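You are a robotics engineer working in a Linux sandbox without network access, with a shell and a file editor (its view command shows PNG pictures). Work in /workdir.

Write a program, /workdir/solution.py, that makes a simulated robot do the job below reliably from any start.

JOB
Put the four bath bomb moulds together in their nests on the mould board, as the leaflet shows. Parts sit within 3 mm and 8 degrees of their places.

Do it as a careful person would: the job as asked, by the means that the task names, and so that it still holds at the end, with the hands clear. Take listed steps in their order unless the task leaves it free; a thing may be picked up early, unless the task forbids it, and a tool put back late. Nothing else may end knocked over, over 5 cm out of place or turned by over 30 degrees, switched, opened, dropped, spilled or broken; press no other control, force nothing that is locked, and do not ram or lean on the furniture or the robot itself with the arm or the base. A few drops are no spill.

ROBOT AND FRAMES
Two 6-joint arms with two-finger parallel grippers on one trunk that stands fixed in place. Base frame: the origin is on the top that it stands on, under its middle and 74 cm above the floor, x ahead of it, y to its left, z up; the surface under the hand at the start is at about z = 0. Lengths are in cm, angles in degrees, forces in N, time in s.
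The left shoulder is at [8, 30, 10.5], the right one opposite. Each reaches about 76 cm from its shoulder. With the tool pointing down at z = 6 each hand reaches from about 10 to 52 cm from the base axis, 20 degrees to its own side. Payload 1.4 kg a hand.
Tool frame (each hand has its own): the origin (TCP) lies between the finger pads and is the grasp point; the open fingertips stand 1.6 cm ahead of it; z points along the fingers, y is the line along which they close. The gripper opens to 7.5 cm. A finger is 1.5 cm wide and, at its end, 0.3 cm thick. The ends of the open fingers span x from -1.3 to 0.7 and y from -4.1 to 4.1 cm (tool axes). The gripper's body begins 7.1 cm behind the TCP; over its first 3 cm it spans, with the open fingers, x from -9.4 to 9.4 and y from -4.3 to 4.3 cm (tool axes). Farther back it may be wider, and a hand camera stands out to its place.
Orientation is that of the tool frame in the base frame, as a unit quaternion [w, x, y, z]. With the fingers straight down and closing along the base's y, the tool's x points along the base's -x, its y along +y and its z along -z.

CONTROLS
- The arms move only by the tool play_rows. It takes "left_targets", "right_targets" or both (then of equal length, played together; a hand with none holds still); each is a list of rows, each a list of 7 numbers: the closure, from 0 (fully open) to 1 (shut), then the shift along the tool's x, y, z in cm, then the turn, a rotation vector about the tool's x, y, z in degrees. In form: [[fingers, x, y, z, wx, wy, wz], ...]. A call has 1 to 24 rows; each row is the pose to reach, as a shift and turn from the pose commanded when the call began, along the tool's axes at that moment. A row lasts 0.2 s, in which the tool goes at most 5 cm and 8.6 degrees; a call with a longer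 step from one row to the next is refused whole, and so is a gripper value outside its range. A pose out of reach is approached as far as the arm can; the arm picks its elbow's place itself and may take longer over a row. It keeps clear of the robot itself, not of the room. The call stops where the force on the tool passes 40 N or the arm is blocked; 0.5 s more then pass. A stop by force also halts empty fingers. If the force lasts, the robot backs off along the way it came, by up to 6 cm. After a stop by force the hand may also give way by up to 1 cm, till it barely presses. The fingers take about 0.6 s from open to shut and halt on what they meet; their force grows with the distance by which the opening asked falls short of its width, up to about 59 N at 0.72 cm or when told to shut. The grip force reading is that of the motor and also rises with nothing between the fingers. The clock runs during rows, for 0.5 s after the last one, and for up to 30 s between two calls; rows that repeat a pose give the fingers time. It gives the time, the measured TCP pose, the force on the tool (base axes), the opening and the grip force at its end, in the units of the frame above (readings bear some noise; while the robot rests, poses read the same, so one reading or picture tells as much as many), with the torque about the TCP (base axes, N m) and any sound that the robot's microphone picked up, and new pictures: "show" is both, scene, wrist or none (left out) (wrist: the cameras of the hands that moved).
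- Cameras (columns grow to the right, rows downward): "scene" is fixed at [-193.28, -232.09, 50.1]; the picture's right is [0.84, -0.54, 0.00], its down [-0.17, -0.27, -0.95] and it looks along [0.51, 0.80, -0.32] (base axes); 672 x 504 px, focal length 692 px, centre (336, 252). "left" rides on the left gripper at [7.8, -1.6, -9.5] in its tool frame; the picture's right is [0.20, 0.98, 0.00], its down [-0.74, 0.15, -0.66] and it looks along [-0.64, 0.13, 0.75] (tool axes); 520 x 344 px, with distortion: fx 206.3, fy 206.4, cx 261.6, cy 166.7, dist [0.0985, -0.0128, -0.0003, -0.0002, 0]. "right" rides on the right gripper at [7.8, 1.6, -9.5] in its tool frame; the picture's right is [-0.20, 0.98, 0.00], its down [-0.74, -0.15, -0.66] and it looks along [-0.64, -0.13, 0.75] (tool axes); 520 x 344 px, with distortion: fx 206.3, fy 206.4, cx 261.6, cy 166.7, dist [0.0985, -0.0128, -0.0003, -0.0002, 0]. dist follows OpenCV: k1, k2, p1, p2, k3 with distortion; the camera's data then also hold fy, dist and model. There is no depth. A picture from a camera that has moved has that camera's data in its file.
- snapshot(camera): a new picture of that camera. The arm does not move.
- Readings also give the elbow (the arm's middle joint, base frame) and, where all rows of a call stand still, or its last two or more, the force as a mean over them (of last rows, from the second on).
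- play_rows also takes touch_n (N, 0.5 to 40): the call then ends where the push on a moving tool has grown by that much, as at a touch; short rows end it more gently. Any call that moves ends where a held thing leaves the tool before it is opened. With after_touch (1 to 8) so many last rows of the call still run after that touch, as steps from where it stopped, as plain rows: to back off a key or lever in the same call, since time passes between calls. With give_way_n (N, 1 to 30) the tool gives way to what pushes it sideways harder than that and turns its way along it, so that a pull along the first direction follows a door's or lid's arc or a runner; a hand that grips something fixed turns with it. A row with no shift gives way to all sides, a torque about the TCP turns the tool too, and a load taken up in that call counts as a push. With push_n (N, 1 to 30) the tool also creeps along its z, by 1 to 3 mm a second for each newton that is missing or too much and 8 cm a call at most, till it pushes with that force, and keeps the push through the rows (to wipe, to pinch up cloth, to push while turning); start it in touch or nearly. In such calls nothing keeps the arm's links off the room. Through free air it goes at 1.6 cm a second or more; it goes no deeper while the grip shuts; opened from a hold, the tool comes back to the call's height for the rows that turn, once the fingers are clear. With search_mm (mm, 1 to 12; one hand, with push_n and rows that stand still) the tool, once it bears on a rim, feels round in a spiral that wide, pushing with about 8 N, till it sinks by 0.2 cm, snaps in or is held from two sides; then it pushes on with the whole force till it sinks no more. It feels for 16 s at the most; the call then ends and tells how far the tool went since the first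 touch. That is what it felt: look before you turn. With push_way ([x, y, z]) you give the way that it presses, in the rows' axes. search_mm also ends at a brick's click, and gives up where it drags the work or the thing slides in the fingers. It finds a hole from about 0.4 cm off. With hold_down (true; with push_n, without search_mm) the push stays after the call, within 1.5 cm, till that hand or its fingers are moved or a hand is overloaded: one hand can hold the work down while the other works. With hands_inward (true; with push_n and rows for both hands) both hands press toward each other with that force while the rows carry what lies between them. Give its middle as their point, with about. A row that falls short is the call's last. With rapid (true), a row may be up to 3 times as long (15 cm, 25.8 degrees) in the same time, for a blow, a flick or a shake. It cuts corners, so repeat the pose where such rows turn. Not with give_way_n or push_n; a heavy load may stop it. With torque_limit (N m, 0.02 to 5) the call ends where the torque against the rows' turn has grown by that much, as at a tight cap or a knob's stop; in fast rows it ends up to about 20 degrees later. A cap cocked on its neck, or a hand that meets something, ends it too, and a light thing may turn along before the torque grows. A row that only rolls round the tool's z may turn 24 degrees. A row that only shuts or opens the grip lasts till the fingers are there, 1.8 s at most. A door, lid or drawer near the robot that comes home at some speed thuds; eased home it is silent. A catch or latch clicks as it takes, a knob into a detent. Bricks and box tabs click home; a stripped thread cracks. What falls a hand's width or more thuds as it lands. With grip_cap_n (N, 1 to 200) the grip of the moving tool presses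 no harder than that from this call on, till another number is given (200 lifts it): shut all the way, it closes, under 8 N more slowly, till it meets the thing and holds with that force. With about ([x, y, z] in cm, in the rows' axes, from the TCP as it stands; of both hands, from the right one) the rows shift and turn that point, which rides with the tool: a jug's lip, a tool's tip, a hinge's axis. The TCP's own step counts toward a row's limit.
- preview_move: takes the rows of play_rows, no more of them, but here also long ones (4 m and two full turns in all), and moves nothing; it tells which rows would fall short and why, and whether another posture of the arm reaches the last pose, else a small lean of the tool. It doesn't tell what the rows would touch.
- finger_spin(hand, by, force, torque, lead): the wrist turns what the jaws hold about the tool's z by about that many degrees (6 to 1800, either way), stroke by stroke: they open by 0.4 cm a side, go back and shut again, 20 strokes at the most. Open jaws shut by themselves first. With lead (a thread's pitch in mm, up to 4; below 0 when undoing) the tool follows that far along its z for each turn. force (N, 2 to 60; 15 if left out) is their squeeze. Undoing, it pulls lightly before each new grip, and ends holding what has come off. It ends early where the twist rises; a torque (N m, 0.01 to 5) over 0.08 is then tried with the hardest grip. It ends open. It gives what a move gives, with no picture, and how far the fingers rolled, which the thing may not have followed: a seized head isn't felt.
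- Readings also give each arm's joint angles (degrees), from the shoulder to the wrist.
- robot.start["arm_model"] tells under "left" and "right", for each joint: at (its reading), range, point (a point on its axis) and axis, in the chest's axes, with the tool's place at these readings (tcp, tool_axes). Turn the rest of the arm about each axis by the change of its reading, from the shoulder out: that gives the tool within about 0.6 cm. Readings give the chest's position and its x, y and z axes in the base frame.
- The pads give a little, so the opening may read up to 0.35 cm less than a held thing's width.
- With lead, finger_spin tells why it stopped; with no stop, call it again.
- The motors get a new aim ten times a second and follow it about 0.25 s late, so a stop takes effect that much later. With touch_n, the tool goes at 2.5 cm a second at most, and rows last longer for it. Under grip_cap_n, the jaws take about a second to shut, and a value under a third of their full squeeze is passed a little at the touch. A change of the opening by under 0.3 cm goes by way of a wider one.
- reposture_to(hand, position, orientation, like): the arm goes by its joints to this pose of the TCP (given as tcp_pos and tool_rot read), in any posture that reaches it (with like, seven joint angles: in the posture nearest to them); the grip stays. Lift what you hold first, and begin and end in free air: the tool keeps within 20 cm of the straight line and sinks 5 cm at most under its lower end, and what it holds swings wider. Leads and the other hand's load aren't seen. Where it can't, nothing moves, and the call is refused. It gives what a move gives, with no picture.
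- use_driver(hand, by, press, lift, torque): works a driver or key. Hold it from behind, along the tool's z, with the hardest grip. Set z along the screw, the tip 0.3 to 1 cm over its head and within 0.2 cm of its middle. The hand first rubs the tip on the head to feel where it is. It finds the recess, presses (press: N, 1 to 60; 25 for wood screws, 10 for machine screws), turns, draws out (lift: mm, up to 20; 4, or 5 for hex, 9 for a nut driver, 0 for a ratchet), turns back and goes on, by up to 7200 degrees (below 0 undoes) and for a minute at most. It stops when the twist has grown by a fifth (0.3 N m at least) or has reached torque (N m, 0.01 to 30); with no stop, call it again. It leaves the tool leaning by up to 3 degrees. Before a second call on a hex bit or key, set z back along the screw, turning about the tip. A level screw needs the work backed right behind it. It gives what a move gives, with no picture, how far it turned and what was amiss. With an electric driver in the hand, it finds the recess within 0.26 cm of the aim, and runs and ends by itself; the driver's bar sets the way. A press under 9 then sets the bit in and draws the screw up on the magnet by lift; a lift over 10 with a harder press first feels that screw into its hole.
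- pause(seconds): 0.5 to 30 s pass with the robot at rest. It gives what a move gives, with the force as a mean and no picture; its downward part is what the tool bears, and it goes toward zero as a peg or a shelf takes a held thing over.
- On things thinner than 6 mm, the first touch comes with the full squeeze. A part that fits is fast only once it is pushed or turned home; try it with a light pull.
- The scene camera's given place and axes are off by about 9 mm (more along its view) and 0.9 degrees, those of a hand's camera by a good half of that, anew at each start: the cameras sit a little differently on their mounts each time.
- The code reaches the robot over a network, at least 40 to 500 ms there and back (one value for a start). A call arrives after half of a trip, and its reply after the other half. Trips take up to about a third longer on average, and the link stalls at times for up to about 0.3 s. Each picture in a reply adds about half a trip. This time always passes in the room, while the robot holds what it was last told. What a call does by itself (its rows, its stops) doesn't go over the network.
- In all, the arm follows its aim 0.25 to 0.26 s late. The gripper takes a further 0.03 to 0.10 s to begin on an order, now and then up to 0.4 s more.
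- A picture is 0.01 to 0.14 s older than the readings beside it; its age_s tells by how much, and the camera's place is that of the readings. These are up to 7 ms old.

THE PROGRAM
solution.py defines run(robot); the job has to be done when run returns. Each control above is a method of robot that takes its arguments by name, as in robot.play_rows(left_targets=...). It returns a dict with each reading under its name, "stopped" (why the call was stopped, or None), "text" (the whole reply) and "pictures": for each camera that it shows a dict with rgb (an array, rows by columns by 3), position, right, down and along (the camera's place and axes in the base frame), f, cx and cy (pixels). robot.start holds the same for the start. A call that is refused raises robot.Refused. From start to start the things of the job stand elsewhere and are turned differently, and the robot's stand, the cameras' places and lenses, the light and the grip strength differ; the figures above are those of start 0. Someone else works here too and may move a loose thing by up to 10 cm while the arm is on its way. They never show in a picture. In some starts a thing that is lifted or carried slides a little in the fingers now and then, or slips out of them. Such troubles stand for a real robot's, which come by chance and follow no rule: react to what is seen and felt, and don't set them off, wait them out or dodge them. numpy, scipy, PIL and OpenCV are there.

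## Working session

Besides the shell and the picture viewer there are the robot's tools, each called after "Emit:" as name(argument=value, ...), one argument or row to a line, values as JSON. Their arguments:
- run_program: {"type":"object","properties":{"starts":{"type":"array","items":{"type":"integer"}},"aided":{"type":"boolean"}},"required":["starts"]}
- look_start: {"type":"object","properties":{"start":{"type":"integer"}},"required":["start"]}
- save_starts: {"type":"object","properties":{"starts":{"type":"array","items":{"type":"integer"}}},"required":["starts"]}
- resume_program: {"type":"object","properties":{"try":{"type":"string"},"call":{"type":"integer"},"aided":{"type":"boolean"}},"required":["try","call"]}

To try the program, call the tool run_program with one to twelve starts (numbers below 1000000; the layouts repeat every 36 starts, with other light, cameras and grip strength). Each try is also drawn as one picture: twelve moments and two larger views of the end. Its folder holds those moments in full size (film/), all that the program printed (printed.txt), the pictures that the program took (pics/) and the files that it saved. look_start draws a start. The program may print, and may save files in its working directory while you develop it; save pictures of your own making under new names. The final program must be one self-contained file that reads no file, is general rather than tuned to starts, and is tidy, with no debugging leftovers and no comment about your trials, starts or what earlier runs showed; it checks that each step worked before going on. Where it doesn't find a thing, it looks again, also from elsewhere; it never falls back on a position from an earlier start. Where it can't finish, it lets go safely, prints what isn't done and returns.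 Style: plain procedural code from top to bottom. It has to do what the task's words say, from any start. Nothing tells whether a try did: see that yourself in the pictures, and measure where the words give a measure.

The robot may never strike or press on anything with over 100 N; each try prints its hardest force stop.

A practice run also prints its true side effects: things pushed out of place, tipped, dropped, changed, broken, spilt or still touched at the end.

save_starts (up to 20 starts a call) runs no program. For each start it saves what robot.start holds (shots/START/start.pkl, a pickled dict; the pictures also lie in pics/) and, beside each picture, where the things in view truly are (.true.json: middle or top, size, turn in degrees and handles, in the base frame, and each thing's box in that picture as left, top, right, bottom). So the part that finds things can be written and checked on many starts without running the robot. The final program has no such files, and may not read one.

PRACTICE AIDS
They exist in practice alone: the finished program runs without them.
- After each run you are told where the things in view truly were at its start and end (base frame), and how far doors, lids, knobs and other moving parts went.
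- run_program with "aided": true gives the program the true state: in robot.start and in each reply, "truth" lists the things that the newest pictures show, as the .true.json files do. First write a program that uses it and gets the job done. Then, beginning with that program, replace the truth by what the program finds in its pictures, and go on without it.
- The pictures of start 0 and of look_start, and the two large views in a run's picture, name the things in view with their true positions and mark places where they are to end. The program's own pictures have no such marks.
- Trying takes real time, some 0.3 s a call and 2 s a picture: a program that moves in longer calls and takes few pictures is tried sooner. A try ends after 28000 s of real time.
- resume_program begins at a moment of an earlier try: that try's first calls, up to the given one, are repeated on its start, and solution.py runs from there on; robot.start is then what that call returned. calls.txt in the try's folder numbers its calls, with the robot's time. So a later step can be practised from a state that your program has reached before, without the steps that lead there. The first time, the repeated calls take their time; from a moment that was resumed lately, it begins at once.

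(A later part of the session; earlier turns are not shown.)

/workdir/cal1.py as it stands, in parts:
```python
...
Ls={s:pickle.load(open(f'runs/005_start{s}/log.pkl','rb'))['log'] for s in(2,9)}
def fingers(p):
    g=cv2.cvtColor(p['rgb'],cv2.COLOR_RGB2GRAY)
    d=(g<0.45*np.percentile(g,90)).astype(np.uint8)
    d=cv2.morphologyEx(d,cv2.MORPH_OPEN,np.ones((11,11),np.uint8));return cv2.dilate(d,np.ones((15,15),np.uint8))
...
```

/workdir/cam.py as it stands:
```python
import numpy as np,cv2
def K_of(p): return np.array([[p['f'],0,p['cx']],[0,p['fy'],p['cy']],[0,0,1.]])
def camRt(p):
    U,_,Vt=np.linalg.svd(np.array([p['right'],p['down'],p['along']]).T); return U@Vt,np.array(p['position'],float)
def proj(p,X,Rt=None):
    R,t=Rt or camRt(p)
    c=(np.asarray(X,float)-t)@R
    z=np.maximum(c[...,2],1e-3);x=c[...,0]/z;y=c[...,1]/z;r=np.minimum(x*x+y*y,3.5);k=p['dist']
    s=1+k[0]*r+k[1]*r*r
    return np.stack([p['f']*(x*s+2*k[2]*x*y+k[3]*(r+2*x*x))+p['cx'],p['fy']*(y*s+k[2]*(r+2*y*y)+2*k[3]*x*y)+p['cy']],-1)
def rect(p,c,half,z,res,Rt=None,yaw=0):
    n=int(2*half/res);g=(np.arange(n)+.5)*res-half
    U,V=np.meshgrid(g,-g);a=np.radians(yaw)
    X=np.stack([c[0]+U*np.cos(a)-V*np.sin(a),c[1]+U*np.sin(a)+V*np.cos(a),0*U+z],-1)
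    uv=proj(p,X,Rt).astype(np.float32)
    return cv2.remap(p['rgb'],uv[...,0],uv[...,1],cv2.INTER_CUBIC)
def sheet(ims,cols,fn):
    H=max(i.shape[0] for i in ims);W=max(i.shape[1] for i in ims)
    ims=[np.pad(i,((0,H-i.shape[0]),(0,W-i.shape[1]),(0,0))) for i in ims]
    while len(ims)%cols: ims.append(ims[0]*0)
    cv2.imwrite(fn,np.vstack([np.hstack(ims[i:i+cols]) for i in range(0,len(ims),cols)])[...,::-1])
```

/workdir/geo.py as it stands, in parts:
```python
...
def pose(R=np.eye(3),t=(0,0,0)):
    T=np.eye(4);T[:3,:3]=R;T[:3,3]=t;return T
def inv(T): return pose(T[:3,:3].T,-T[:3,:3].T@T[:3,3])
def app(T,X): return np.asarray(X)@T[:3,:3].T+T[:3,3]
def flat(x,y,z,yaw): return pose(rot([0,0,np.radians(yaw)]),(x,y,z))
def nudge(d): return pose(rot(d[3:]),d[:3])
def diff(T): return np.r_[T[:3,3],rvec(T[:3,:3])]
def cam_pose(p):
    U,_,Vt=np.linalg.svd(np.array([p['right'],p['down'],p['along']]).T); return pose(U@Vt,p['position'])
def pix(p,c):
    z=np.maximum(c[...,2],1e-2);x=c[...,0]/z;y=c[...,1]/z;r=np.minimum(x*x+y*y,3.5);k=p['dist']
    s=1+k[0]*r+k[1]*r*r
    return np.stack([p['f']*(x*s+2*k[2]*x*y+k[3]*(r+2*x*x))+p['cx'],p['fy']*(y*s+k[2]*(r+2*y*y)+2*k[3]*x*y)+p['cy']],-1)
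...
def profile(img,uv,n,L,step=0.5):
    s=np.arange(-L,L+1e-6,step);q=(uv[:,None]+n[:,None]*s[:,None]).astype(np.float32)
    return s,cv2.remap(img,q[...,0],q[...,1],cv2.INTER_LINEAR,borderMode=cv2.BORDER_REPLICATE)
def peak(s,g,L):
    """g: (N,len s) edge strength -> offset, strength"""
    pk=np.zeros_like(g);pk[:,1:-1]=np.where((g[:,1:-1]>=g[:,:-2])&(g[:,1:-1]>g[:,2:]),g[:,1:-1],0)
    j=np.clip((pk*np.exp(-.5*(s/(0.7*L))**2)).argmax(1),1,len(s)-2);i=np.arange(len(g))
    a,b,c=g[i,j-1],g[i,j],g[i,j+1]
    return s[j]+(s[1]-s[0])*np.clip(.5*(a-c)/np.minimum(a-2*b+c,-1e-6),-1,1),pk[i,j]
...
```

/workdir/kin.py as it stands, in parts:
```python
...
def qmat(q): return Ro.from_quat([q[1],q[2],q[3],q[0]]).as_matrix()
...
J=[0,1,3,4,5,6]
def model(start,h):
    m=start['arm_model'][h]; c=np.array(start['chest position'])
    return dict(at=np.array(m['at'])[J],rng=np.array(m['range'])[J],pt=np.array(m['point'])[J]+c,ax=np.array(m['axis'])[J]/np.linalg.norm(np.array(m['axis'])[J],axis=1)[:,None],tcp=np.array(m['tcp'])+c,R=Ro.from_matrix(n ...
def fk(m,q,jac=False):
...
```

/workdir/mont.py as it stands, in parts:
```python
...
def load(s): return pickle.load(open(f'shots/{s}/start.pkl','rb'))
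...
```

View /workdir/tmp/m.png

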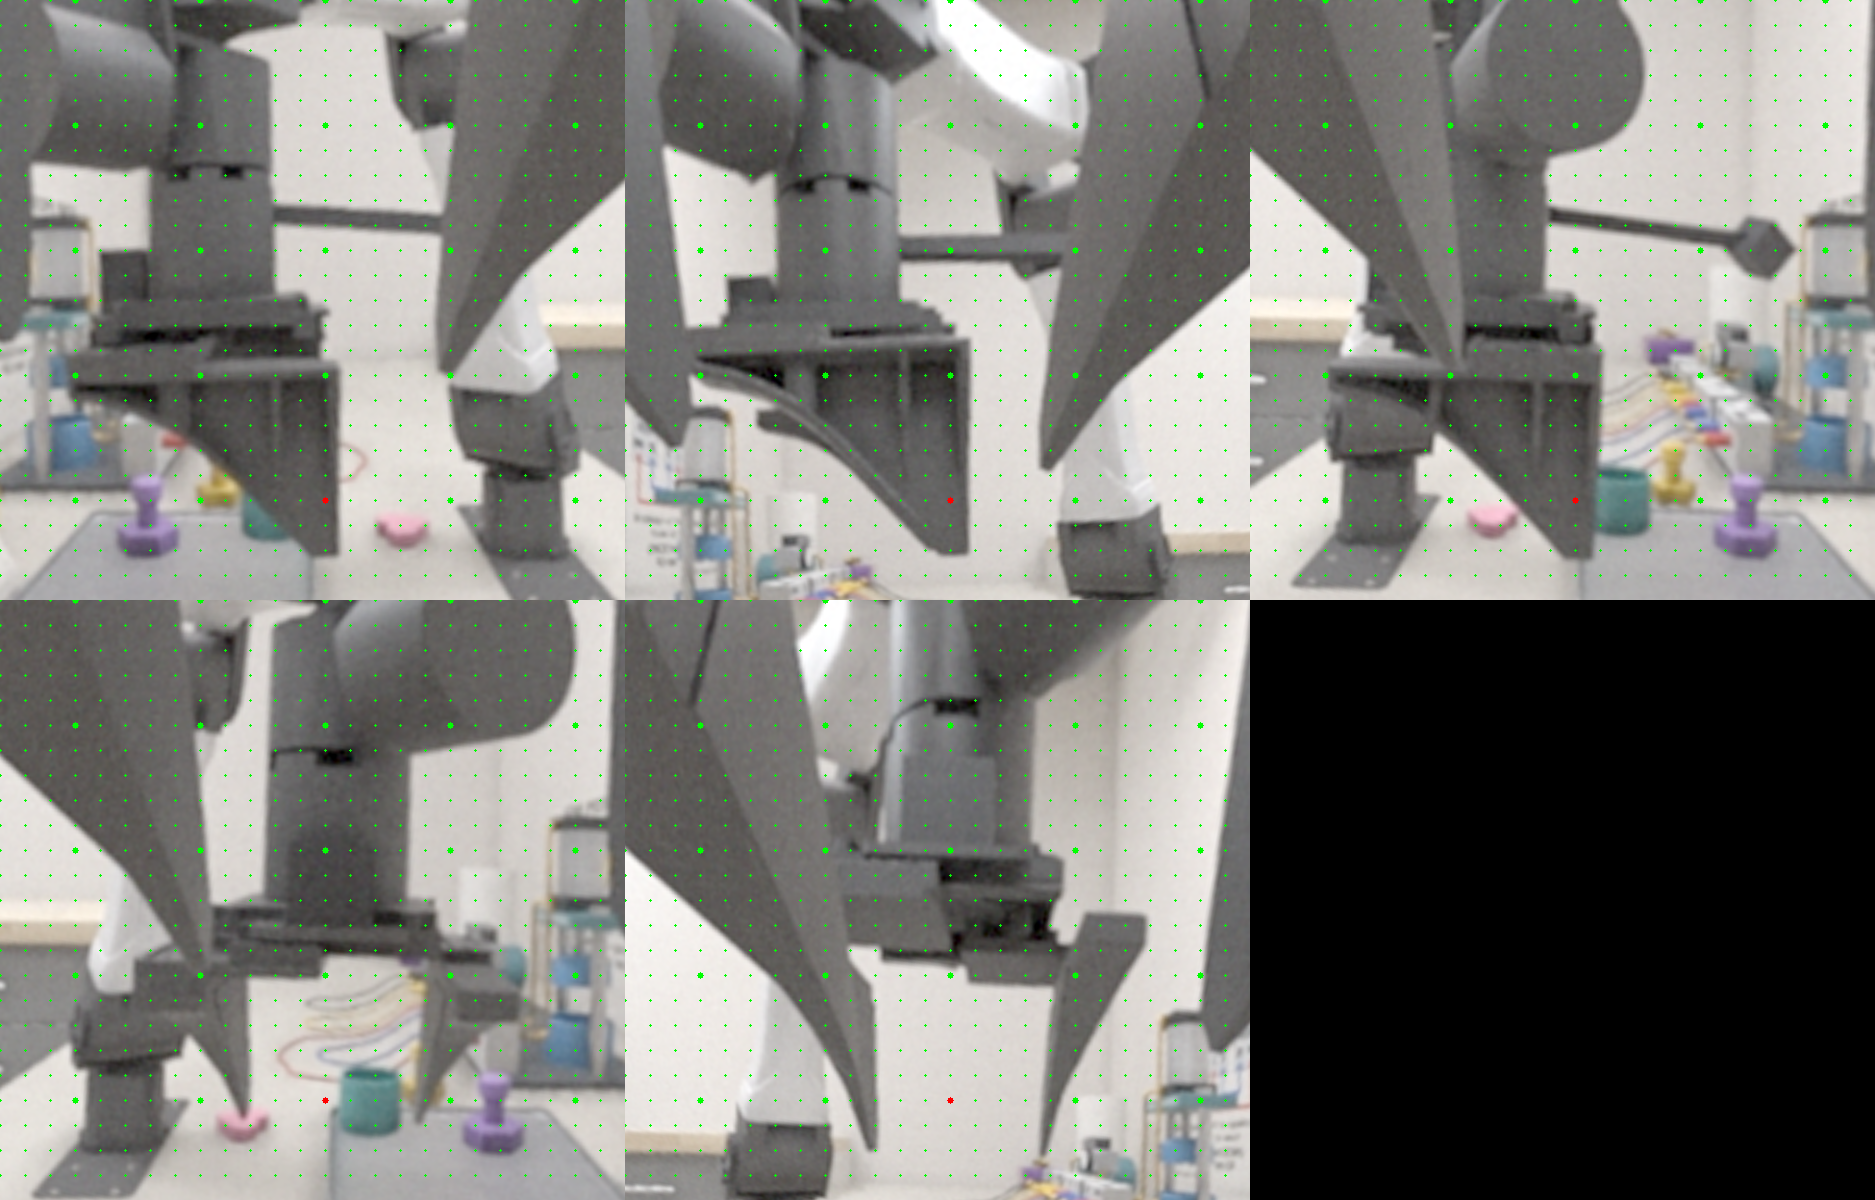

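```bash
cd /workdir; export OMP_NUM_THREADS=1 OPENBLAS_NUM_THREADS=1; cat > calf.py <<'E'
import pickle,kin
from geo import *
from cam import sheet
np.set_printoptions(precision=3,suppress=True,linewidth=170)
groups=[]
for s in range(36):
    d=pickle.load(open(f'shots/{s}/start.pkl','rb'))
    for h in('left','right'):
        p=d['pictures'][h];X=inv(pose(kin.qmat(d[h+'_tool_rot']),d[h+'_tcp_pos']))@cam_pose(p)
        groups.append(dict(s=s,h=h,X0=X,d=np.zeros(6),pics=[(p,7.5)]))
for h in('left','right'):
    Xs=[g['X0'] for g in groups if g['h']==h];Xm=Xs[0]@nudge(np.mean([diff(inv(Xs[0])@X) for X in Xs],0));print(h,Xm)
    for g in groups:
        if g['h']==h: g['X0']=Xm
for l in pickle.load(open('runs/006_start9/log.pkl','rb'))['log']:
    w=l['r'][l['h']+'_grip_width']
    if l['tag']=='open' and w>2: groups[18+(l['h']=='right')]['pics'].append((l['pic'],w))
N=np.array([[.65,.2,1.5],[.65,.75,-.5],[.65,2.2,-4],[-.55,0,1.5],[-2.2,.05,-.5],[-4.2,.2,-2.8]])
SEG=[(0,1,1),(1,2,1),(3,4,-1),(4,5,-1)]
def pts(N,w):
    P=[];T=[];O=[]
    for sg in(-1,1):
        for a,b,o in SEG:
            for s in np.linspace(.05,.95,12):
                q=N[a]+s*(N[b]-N[a]);P.append([q[0],sg*(w/2+q[1]),q[2]]);T.append((N[b]-N[a])*[1,sg,1]);O.append([0,sg*o,0])
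    return np.array(P),np.array(T),np.array(O)
for L in(24,24,16,16,10,10,6,6,4,4,3,3,2,2,2,2):
    H=np.eye(12)/.5**2;gr=np.zeros(12);rs=[]
    for g in groups:
        obs=[]
        for p,w in g['pics']:
            P,T,O=pts(N,w);C=inv(g['X0']@nudge(g['d']));uv=pix(p,app(C,P));t=pix(p,app(C,P+.01*T))-uv;n=np.c_[t[:,1],-t[:,0]];n/=np.linalg.norm(n,axis=1)[:,None]
            n*=np.sign((n*(pix(p,app(C,P+.01*O))-uv)).sum(1))[:,None]
            im=cv2.GaussianBlur(p['rgb'].max(2).astype(np.float32),(0,0),.6);s,pr=profile(im,uv,n,L+2)
            e=np.maximum(pr[:,3:-1]-pr[:,1:-3],0)[:,1:-1] if 0 else np.maximum(pr[:,5:-3]-pr[:,3:-5],0)*(pr[:,:-8]<85)
            off,st=peak(s[4:-4],e,L);obs.append((p,w,uv+n*off[:,None],n,np.clip((st-5)/15,0,1)))
        F=lambda N,d:np.concatenate([((pix(p,app(inv(g['X0']@nudge(d)),pts(N,w)[0]))-q)*n).sum(1) for p,w,q,n,_ in obs])
        w=np.concatenate([o[4] for o in obs]);sig=np.r_[.5,.5,.5,.008,.008,.008]
        for it in range(2):
            r=F(N,g['d']);J=np.array([(F(N,g['d']+e*1e-4)-r)/1e-4 for e in np.eye(6)]).T;ww=w/(1+(r/(.3*L))**2)/(.5*L)**2
            Hi=np.linalg.inv(J.T@(J*ww[:,None])+np.diag(sig**-2));g['d']=g['d']-Hi@(J.T@(ww*r)+g['d']/sig**2)
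        r=F(N,g['d']);rs+=list(abs(r[w>.5]))
        if L<=16:
            A=[]
            for j in range(12):
                N2=N.copy();N2[j//2,j%2]+=1e-4;A.append((F(N2,g['d'])-r)/1e-4)
            A=np.array(A).T;B=A.T@(J*ww[:,None]);H+=A.T@(A*ww[:,None])-B@Hi@B.T;gr+=A.T@(ww*r)-B@Hi@(J.T@(ww*r)+g['d']/sig**2)
    N[:,:2]-=np.linalg.solve(H,gr).reshape(6,2);print(L,np.median(rs),np.percentile(rs,90))
print(N);D=np.array([g['d'] for g in groups]);print(D.mean(0),D.std(0),abs(D).max(0));print(groups[18]['d'],groups[19]['d'],groups[5]['d'])
E
python3 calf.py | tail -22; python3 -c "
import json,glob
for f in glob.glob('shots/[23]/pics/*true.json'):
    for t in json.load(open(f))['things']:
        if 'pan' in t['name'] or 'press' in t['name'] or 'leaf' in t['name']: print(f[:8],{k:v for k,v in t.items() if k!='box'})" | sort -u
```

```text
16 0.8926197602735171 2.784831150696805
16 0.4903876655576211 1.690032495338495
10 0.32867387603531145 1.0265005815871413
10 0.31774150619347463 0.9791166998089743
6 0.23761116712613284 0.7102107339002722
6 0.2178065244992106 0.651945285650984
4 0.19275248816179918 0.5570550267845638
4 0.1785338816256834 0.525619391493085
3 0.16646321421565638 0.4489075054378822
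3 0.15376992428057623 0.4155205401814993
2 0.13707433892533816 0.37915010055564874
2 0.13158180685894488 0.31979032041803984
2 0.11906465429743023 0.33317351547543383
2 0.1117596184908316 0.33198326327685757
[[ 0.666  0.416  1.5  ]
 [ 0.62   0.787 -0.5  ]
 [ 0.68   2.162 -4.   ]
 [-1.036  0.031  1.5  ]
 [-2.833  0.119 -0.5  ]
 [-4.924  0.269 -2.8  ]]
[ 0.012 -0.367  0.43   0.001  0.     0.   ] [0.297 0.327 0.581 0.003 0.003 0.005] [0.881 1.183 1.762 0.008 0.006 0.013]
[-0.453 -0.355  0.487 -0.005  0.005  0.005] [ 0.256 -0.384  1.092  0.008 -0.004  0.006] [ 0.115 -0.086 -0.014 -0.005  0.004  0.005]
shots/2/ {'name': 'bath bomb press', 'centre': [47.1, 68.0, 14.4], 'size': [52.0, 17.5, 28.8], 'yaw': -90.0, 'tilt': 0, 'foot_top_z': [0.0, 28.8]}
shots/2/ {'name': 'mould leaflet', 'centre': [52.9, 1.0, 13.3], 'size': [42.0, 19.3, 26.5], 'yaw': -90.0, 'tilt': 0, 'foot_top_z': [0.0, 26.5]}
shots/2/ {'name': 'plunger pan', 'centre': [32.4, -22.5, 0.6], 'size': [21.5, 20.0, 1.1], 'yaw': -90.0, 'tilt': 0, 'foot_top_z': [0.0, 1.1]}
shots/2/ {'name': 'sleeve pan', 'centre': [32.4, 24.5, 0.6], 'size': [21.5, 20.0, 1.1], 'yaw': -90.0, 'tilt': 0, 'foot_top_z': [0.0, 1.1]}
shots/3/ {'name': 'mould leaflet', 'centre': [47.9, 6.0, 13.3], 'size': [42.0, 19.3, 26.5], 'yaw': -90.0, 'tilt': 0, 'foot_top_z': [0.0, 26.5]}
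shots/3/ {'name': 'plunger pan', 'centre': [27.4, -17.5, 0.6], 'size': [21.5, 20.0, 1.1], 'yaw': -90.0, 'tilt': 0, 'foot_top_z': [0.0, 1.1]}
shots/3/ {'name': 'sleeve pan', 'centre': [27.4, 29.5, 0.6], 'size': [21.5, 20.0, 1.1], 'yaw': -90.0, 'tilt': 0, 'foot_top_z': [0.0, 1.1]}
```

```bash
cd /workdir; export OMP_NUM_THREADS=1 OPENBLAS_NUM_THREADS=1; rm -f tmp/m.png; cat > leaf.py <<'E'
from cal1 import *
from scipy.optimize import minimize
views=[v for v in pickle.load(open('tmp/views2.pkl','rb')) if v[2]=='board' and (v[0],v[1])!=(2,7)]
V=[]
for s,i,f,k,C in views:
    p=Ls[s][i]['pic'];im=p['rgb'].astype(np.float32);fm=fingers(p)
    d=np.median([Ls[s][j]['pic']['rgb'].max(2) for j in range(len(Ls[s])) if Ls[s][j]['h']==Ls[s][i]['h']],0)<85
    fm=cv2.dilate(d.astype(np.uint8),np.ones((9,9),np.uint8))
    im/=np.percentile(im[fm==0],75,axis=0)
    V.append((p,C@inv(flat(33.4,1,0,-90)),im,fm))
def tex(x0,tilt,res,blur=0):
    U,W=np.meshgrid(np.arange(23,-23,-res),np.arange(34,-2,-res));a=np.radians(tilt)
    X=np.stack([x0+W*np.sin(a),1+U,W*np.cos(a)],-1);o=[]
    for p,C,im,fm in V:
        c=app(C,X);uv=pix(p,c).astype(np.float32)
        t=cv2.remap(im,uv[...,0],uv[...,1],1);m=cv2.remap(fm,uv[...,0],uv[...,1],0,borderValue=1)
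        t[(m>0)|(c[...,2]<2)]=np.nan;o.append(t)
    return np.array(o)
import warnings;warnings.simplefilter('ignore')
def cost(x):
    T=tex(*x,.25)[:,10:-12,12:-12];return np.nanmean(np.abs(T-np.nanmean(T,0)))
r=minimize(cost,[43.3,35.],method='Nelder-Mead',options=dict(xatol=.02,fatol=1,initial_simplex=[[43.3,35],[43.8,35],[43.3,33]]));print(r.x)
T=np.nan_to_num(np.nanmedian(tex(*r.x,.05),0));np.save('tmp/leaf.npy',T)
ims=[np.uint8(np.clip(T*220,0,255))]
def box(im,p,C,lo,hi,col):
    for a in range(3):
        for i in(0,1):
            for j in(0,1):
                X=np.zeros((60,3));X[:,a]=np.linspace(lo[a],hi[a],60);X[:,(a+1)%3]=(lo,hi)[i][(a+1)%3];X[:,(a+2)%3]=(lo,hi)[j][(a+2)%3]
                cv2.polylines(im,[np.int32(pix(p,app(C,X))*5)],False,col,1)
from cal1 import coarse
import json,shape
D=pickle.load(open('runs/006_start9/log.pkl','rb'));L=[l for l in D['log'] if l['tag']=='see']
import kin
m=kin.model(D['start'],'right')
for l in(L[5],L[4]):
    q=np.array(l['r']['right_joint angles'])[kin.J];p0,R=kin.fk(m,q);p1,R1=kin.fk(m,q+[1.63,-1.24,2.33,-3.23,0.73,-0.09]);p=l['pic']
    C=inv(pose(R1,p1)@inv(pose(R,p0))@cam_pose(p)@nudge([-0.02,0.35,0.36,0.002,-0.001,0]))
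    im=cv2.resize(p['rgb'],None,fx=5,fy=5,interpolation=cv2.INTER_CUBIC)
    box(im,p,C,(34.5,42,0),(56,94,8),(255,0,0));box(im,p,C,(43,42,0),(56,58,29),(0,255,0))
    c=(pix(p,app(C,[45,45,13]))*5).astype(int);ims.append(im[max(0,c[1]-360):c[1]+360,c[0]-280:c[0]+280][::-1,::-1])
cv2.imwrite('tmp/m.png',np.hstack([np.pad(i,((0,720-len(i)),(0,0),(0,0))) for i in ims])[...,::-1])
E
python3 leaf.py
```

```text
[42.93 30.08]
```

View /workdir/tmp/m.png

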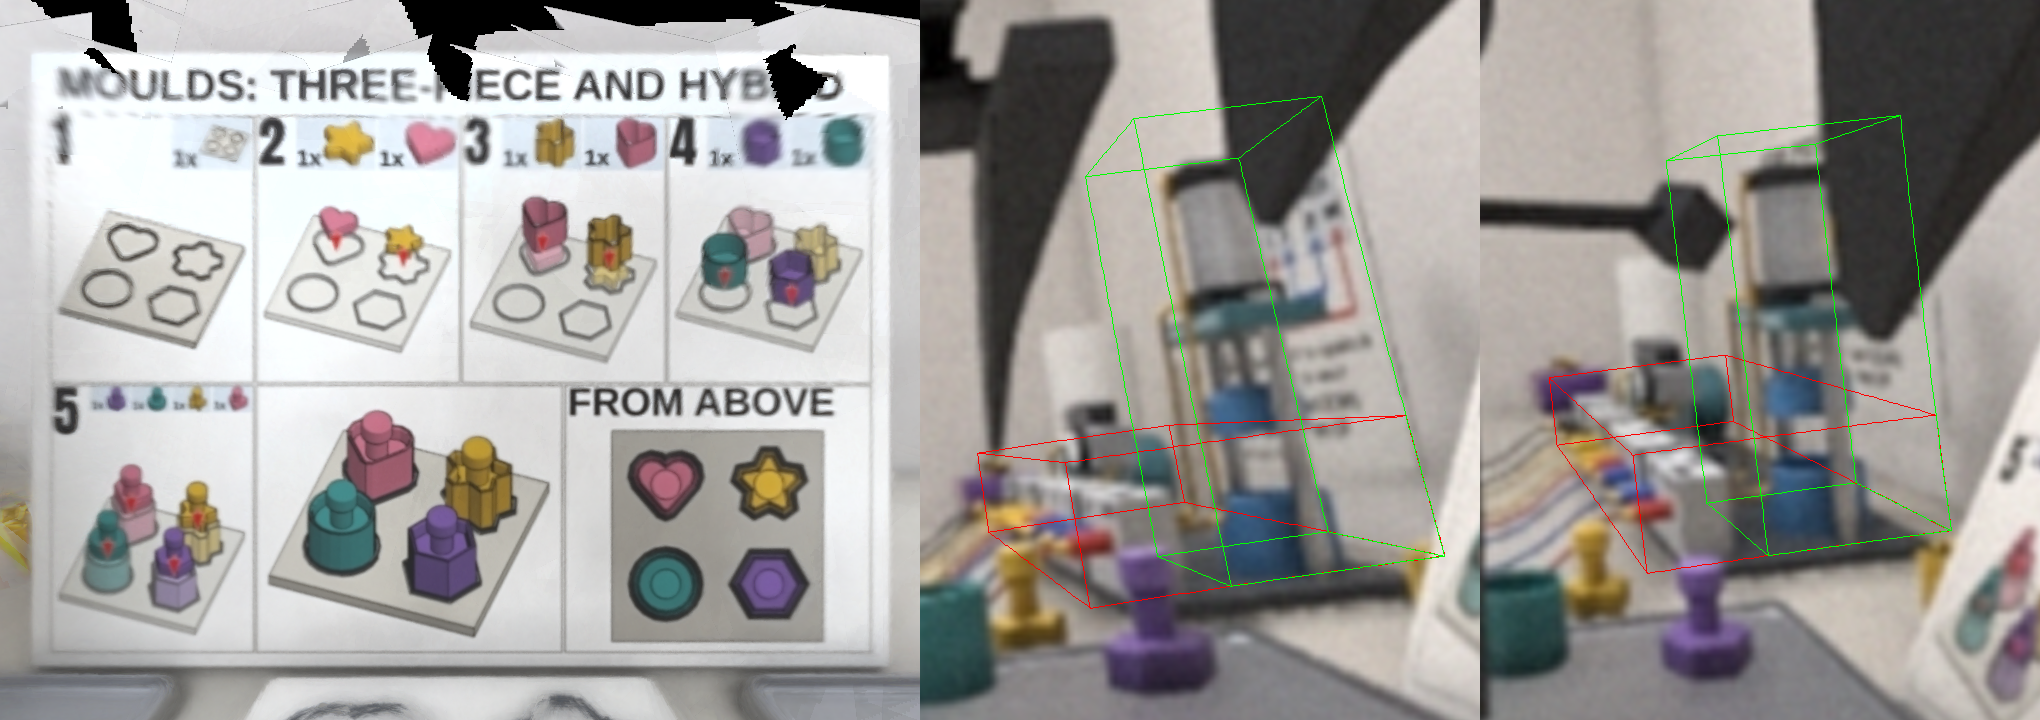

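```bash
cd /workdir && ls -la && cat kin.py && cat geo.py && cat shape.py && cat tmp/par.json
```

```text
total 100
drwxr-xr-x  7 agent agent 4096 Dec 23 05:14 .
drwxr-xr-x 22 root  root  4096 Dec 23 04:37 ..
-rw-r--r--  1 agent agent 3184 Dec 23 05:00 cal1.py
-rw-r--r--  1 agent agent 1625 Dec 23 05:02 cal2.py
-rw-r--r--  1 agent agent 2899 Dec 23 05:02 cal3.py
-rw-r--r--  1 agent agent 2947 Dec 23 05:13 calf.py
-rw-r--r--  1 agent agent 1188 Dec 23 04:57 cam.py
-rw-r--r--  1 agent agent  586 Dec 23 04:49 e1.py
-rw-r--r--  1 agent agent 2218 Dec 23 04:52 e2.py
-rw-r--r--  1 agent agent 2109 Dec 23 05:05 e3.py
-rw-r--r--  1 agent agent 2012 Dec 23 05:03 err1.py
-rw-r--r--  1 agent agent 5243 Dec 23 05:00 geo.py
-rw-r--r--  1 agent agent 1723 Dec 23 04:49 kin.py
-rw-r--r--  1 agent agent 2443 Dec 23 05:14 leaf.py
-rw-r--r--  1 agent agent  490 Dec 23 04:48 mont.py
drwxr-xr-x  2 agent agent 4096 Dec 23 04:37 pics
drwxr-xr-x  7 agent agent 4096 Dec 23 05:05 runs
-rw-r--r--  1 agent agent 2010 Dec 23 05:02 shape.py
drwxr-xr-x 38 agent agent 4096 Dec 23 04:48 shots
-rw-r--r--  1 agent agent 3832 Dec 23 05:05 solution.py
drwxr-xr-x  3 agent agent 4096 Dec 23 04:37 start0
-rw-r--r--  1 agent agent  574 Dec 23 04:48 tab.py
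drwxr-xr-x  2 agent agent 4096 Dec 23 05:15 tmp
-rw-r--r--  1 agent agent  630 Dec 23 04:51 v.py
import numpy as np, pickle
from scipy.spatial.transform import Rotation as Ro
def rot(v): return Ro.from_rotvec(v).as_matrix()
def qmat(q): return Ro.from_quat([q[1],q[2],q[3],q[0]]).as_matrix()
def matq(R):
    q=Ro.from_matrix(R).as_quat(); return [float(q[3]),float(q[0]),float(q[1]),float(q[2])]
J=[0,1,3,4,5,6]
def model(start,h):
    m=start['arm_model'][h]; c=np.array(start['chest position'])
    return dict(at=np.array(m['at'])[J],rng=np.array(m['range'])[J],pt=np.array(m['point'])[J]+c,ax=np.array(m['axis'])[J]/np.linalg.norm(np.array(m['axis'])[J],axis=1)[:,None],tcp=np.array(m['tcp'])+c,R=Ro.from_matrix(np.array(m['tool_axes']).T).as_matrix())
def fk(m,q,jac=False):
    R=np.eye(3);t=np.zeros(3);P=[];A=[]
    for i in range(6):
        P.append(R@m['pt'][i]+t);A.append(R@m['ax'][i])
        r=rot(m['ax'][i]*np.radians(q[i]-m['at'][i]))
        t=t+R@(m['pt'][i]-r@m['pt'][i]);R=R@r
    p=R@m['tcp']+t
    if jac: return p,R@m['R'],np.array(P),np.array(A)
    return p,R@m['R']
def ik(m,p,R,q0,it=40):
    q=np.array(q0,float)
    for k in range(it):
        pp,RR,P,A=fk(m,q,True)
        e=np.r_[p-pp,20*Ro.from_matrix(R@RR.T).as_rotvec()]
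        if np.linalg.norm(e)<1e-3: break
        Jm=np.vstack([np.cross(A,pp-P).T,20*A.T])
        dq=np.degrees(Jm.T@np.linalg.solve(Jm@Jm.T+0.5*np.eye(6),e))
        dq*=min(1,20/np.abs(dq).max())
        q=np.clip(q+dq,m['rng'][:,0],m['rng'][:,1])
    return q,np.linalg.norm(e)
DOWN=np.diag([-1.,1,-1])
def tool(yaw,pitch=0,lean_dir=None):
    # pitch>0: fingers lean outward along lean_dir
    if lean_dir is None: lean_dir=yaw
    a=np.radians(lean_dir)
    return rot(np.radians(pitch)*np.array([np.sin(a),-np.cos(a),0]))@rot([0,0,np.radians(yaw)])@DOWN
import numpy as np,cv2
from scipy.spatial.transform import Rotation as Ro
def rot(v): return cv2.Rodrigues(np.asarray(v,float))[0]
def rvec(R): return Ro.from_matrix(R).as_rotvec()
def pose(R=np.eye(3),t=(0,0,0)):
    T=np.eye(4);T[:3,:3]=R;T[:3,3]=t;return T
def inv(T): return pose(T[:3,:3].T,-T[:3,:3].T@T[:3,3])
def app(T,X): return np.asarray(X)@T[:3,:3].T+T[:3,3]
def flat(x,y,z,yaw): return pose(rot([0,0,np.radians(yaw)]),(x,y,z))
def nudge(d): return pose(rot(d[3:]),d[:3])
def diff(T): return np.r_[T[:3,3],rvec(T[:3,:3])]
def cam_pose(p):
    U,_,Vt=np.linalg.svd(np.array([p['right'],p['down'],p['along']]).T); return pose(U@Vt,p['position'])
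def pix(p,c):
    z=np.maximum(c[...,2],1e-2);x=c[...,0]/z;y=c[...,1]/z;r=np.minimum(x*x+y*y,3.5);k=p['dist']
    s=1+k[0]*r+k[1]*r*r
    return np.stack([p['f']*(x*s+2*k[2]*x*y+k[3]*(r+2*x*x))+p['cx'],p['fy']*(y*s+k[2]*(r+2*y*y)+2*k[3]*x*y)+p['cy']],-1)
def normals(P):
    e=np.roll(P,-1,0)-P;n=np.c_[e[:,1],-e[:,0]];return n/np.linalg.norm(n,axis=1)[:,None]
def grow(P,d):
    n=normals(P);m=np.roll(n,1,0);return P+d*(n+m)/(1+(n*m).sum(1))[:,None]
def ngon(r,n):
    a=np.arange(n)*2*np.pi/n;return r*np.c_[np.cos(a),np.sin(a)]
def star(rt,w,rv):
    one=np.array([[rt,-w],[rt,w],[rv*np.cos(np.pi/5),rv*np.sin(np.pi/5)]])
    return np.vstack([one@rot([0,0,np.pi/2+k*2*np.pi/5])[:2,:2].T for k in range(5)])
def heart(half,notch):
    h=np.array(half,float);return np.vstack([h,[[0,notch]],h[::-1]*[-1,1]])
def solid(prisms,step=0.2,counts=None):
    """prisms: (outer, inner or None, z0, z1)"""
    P=[];T=[];A=[];B=[];walls=[];G=[];cn=[];it=iter(counts) if counts else None
    def num(L):
        k=next(it) if it else max(1,int(round(L/step)));cn.append(k);return (np.arange(k)+.5)/k
    for g,(outer,inner,z0,z1) in enumerate(prisms):
        for ii,Q in enumerate([outer]+([] if inner is None else [inner[::-1]])):
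            n=np.c_[normals(Q),np.zeros(len(Q))]
            for i in range(len(Q)):
                a,b=Q[i],Q[(i+1)%len(Q)];L=np.linalg.norm(b-a);walls.append([*a,*b,z0,z1,g])
                for z,up in((z0,-1),(z1,1)):
                    for s in num(L):
                        P.append([*(a+s*(b-a)),z]);T.append([*((b-a)/L),0]);A.append(n[i]);B.append([0,0,up]);G.append([g,ii,up])
                if n[i-1,0]*n[i,1]-n[i-1,1]*n[i,0]>0:
                    for s in num(z1-z0):
                        P.append([*a,z0+s*(z1-z0)]);T.append([0,0,1]);A.append(n[i]);B.append(n[i-1]);G.append([g,ii,0])
    return dict(P=np.array(P),T=np.array(T,float),A=np.array(A),B=np.array(B,float),G=np.array(G),walls=np.array(walls),counts=cn)
def hidden(S,eye,X,short=0.03):
    """which points X (solid's frame) have the solid between them and eye"""
    W=S['walls'];d=eye-X;L=np.linalg.norm(d,axis=1)[:,None]
    e=W[:,2:4]-W[:,:2];ax=W[:,0]-X[:,:1];ay=W[:,1]-X[:,1:2]
    den=d[:,:1]*e[:,1]-d[:,1:2]*e[:,0];den=np.where(np.abs(den)<1e-9,1e-9,den)
    t=(ax*e[:,1]-ay*e[:,0])/den;s=(ax*d[:,1:2]-ay*d[:,:1])/den
    z=X[:,2:]+t*d[:,2:];cross=(s>=0)&(s<1)
    out=(cross&(t*L>short)&(t<1)&(z>W[:,4])&(z<W[:,5])).any(1)
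    dz=np.where(np.abs(d[:,2])<1e-9,1e-9,d[:,2])
    for g in np.unique(W[:,6]):
        k=W[:,6]==g
        for zz in W[k][0,4:6]:
            tc=(zz-X[:,2])/dz
            out|=(tc*L[:,0]>short)&(tc<1)&((cross[:,k]&(t[:,k]>tc[:,None])).sum(1)%2==1)
    return out
def visible(S,C):
    """C: solid->camera. returns idx, outward (+-1/0 creases)"""
    eye=inv(C)[:3,3];v=eye-S['P'];a=(v*S['A']).sum(1)>0;b=(v*S['B']).sum(1)>0
    k=np.flatnonzero((a|b)&((S['G'][:,2]!=0)|(a!=b)))
    X=S['P'][k]+0.004*(S['A'][k]+S['B'][k])
    k=k[~hidden(S,eye,X)]
    sil=a[k]!=b[k]
    X=S['P'][k]+0.02*(S['A'][k]+S['B'][k]);u=X-eye
    rim=sil&~hidden(S,eye,eye+3*u)
    return k,sil,rim
def project(p,S,C,k):
    P=S['P'][k];uv=pix(p,app(C,P));t=pix(p,app(C,P+0.01*S['T'][k]))-uv
    n=np.c_[t[:,1],-t[:,0]];n/=np.linalg.norm(n,axis=1)[:,None]+1e-9
    o=pix(p,app(C,P+0.01*(S['A'][k]+S['B'][k])))-uv
    return uv,n*np.where((n*o).sum(1)<0,-1,1)[:,None]
def profile(img,uv,n,L,step=0.5):
    s=np.arange(-L,L+1e-6,step);q=(uv[:,None]+n[:,None]*s[:,None]).astype(np.float32)
    return s,cv2.remap(img,q[...,0],q[...,1],cv2.INTER_LINEAR,borderMode=cv2.BORDER_REPLICATE)
def peak(s,g,L):
    """g: (N,len s) edge strength -> offset, strength"""
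    pk=np.zeros_like(g);pk[:,1:-1]=np.where((g[:,1:-1]>=g[:,:-2])&(g[:,1:-1]>g[:,2:]),g[:,1:-1],0)
    j=np.clip((pk*np.exp(-.5*(s/(0.7*L))**2)).argmax(1),1,len(s)-2);i=np.arange(len(g))
    a,b,c=g[i,j-1],g[i,j],g[i,j+1]
    return s[j]+(s[1]-s[0])*np.clip(.5*(a-c)/np.minimum(a-2*b+c,-1e-6),-1,1),pk[i,j]
def draw(p,items,sc=3,box=None):
    im=cv2.resize(p['rgb'],None,fx=sc,fy=sc,interpolation=cv2.INTER_CUBIC);U=[]
    for S,C in items:
        k,sil,rim=visible(S,C);uv=pix(p,app(C,S['P'][k]));U.append(uv)
        for u,a,b in zip((uv+.5)*sc-.5,sil,rim):
            if abs(u).max()<9999: cv2.circle(im,(int(round(u[0])),int(round(u[1]))),1,(0,255,0) if b else (255,255,0) if a else (0,128,255),-1)
    if box:
        U=np.vstack(U);c=np.clip((U.min(0)+U.max(0))/2,0,[519,343])*sc
        im=cv2.getRectSubPix(im,(box,box),(float(int(c[0])),float(int(c[1]))))
    return np.ascontiguousarray(im[::-1,::-1])
from geo import *
PAR=dict(h0x=0.12,h0y=-2.25,h1x=2.12,h1y=0.05,h2x=2.38,h2y=0.75,h3x=2.25,h3y=1.4,h4x=1.8,h4y=1.9,h5x=1.2,h5y=2.08,h6x=0.55,h6y=1.9,notch=1.4,
 rt=2.4,w=0.22,rv=1.37,rr=2.33,rh=2.48,clear=0.15,wall=0.22,gap=0.15,rimw=0.25,floor=1.2,pitch=4.4,
 plate=1.2,stem=0.8,knob=1.2,knobz=4.4,cupf=0.4,hy=0.0)
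PAR.update({'h0x': 0.179, 'h0y': -2.159, 'h1x': 2.183, 'h1y': 0.138, 'h2x': 2.396, 'h2y': 0.753, 'h3x': 2.296, 'h3y': 1.412, 'h4x': 1.873, 'h4y': 1.921, 'h5x': 1.244, 'h5y': 2.157, 'h6x': 0.571, 'h6y': 2.022, 'notch': 1.481, 'rt': 2.395, 'w': 0.253, 'rv': 1.491, 'rr': 2.344, 'rh': 2.498, 'clear': 0.148, 'wall': 0.214, 'gap': 0.144, 'rimw': 0.331, 'floor': 1.311, 'plate': 1.53, 'stem': 0.859, 'knob': 1.207, 'knobz': 3.723, 'cupf': 0.342, 'heart_x': 0.011, 'heart_y': -0.206, 'star_x': -0.008, 'star_y': -0.144, 'round_x': 0.004, 'round_y': 0.168, 'hexagon_x': -0.006, 'hexagon_y': 0.178, 'heart_g': -0.016, 'star_g': -0.004, 'round_g': 0.011, 'hexagon_g': 0.003})
PAR.update(plate=1.3,knobz=4.3,stem=0.75,ky=0.0)
def outline(f,a):
    if f=='heart': return heart([[a[f'h{i}x'],a[f'h{i}y']] for i in range(7)],a['notch'])
    if f=='star': return star(a['rt'],a['w'],a['rv'])
    if f=='round': return ngon(a['rr'],32)
    return ngon(a['rh'],6)
NEST=dict(heart=(-1,1),star=(1,1),round=(-1,-1),hexagon=(1,-1))
def prisms(f,k,a):
    if f=='board':
        o=a['clear']+a['wall']+a['gap']
        return [(grow(outline(g,a),o+a['rimw'])+np.array(c)*a['pitch']+[0,a['hy']*(g=='heart')],grow(outline(g,a),o)+np.array(c)*a['pitch']+[0,a['hy']*(g=='heart')],a['floor'],1.7) for g,c in NEST.items()]
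    P=outline(f,a)
    if k=='base': return [(P,None,0,1.4)]
    if k=='plunger': return [(P,None,0,a['plate']),(ngon(a['stem'],24)+[0,a['ky']*(f=='heart')],None,a['plate'],a['knobz']),(ngon(a['knob'],24)+[0,a['ky']*(f=='heart')],None,a['knobz'],5.4)]
    t=[(grow(P,a['clear']+a['wall']),grow(P,a['clear']),0,4.4)]
    if k=='cup': t.append((grow(P,a['clear']+.01),None,0,a['cupf']))
    return t
{"h0x": 0.17698404320942543, "h0y": -2.159107217016578, "h1x": 2.1813901622753655, "h1y": 0.137829279168069, "h2x": 2.396159055555021, "h2y": 0.7542892611108719, "h3x": 2.2968831751549836, "h3y": 1.4139233859695493, "h4x": 1.873235615630312, "h4y": 1.9231074904520216, "h5x": 1.2408511954673478, "h5y": 2.159021912782218, "h6x": 0.5690309503671013, "h6y": 2.0261858179519647, "notch": 1.4856050161298093, "rt": 2.3947767203605936, "w": 0.2558076662175101, "rv": 1.4957687825143489, "rr": 2.34410242659635, "rh": 2.4985941081270173, "clear": 0.14956482118075382, "wall": 0.21133256674976866, "gap": 0.13782837929006933, "rimw": 0.3304010611651782, "floor": 1.3121376792603483, "plate": 1.5539351872961922, "stem": 0.8714010154583717, "knob": 1.21505581684525, "knobz": 3.9657677529591826, "cupf": 0.33859353726832514, "heart_x": 0.022397125252868088, "heart_y": -0.2195106631399052, "star_x": -0.019559058842549253, "star_y": -0.15462990438795526, "round_x": 0.015046346796160782, "round_y": 0.17982164126069797, "hexagon_x": -0.01641212218890335, "hexagon_y": 0.19018303188303987, "heart_g": -0.017561825547839603, "star_g": -0.005808588053413401, "round_g": 0.009635221925582353, "hexagon_g": 0.0015635709845484656, "ky": 0.1259497524273425}
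```

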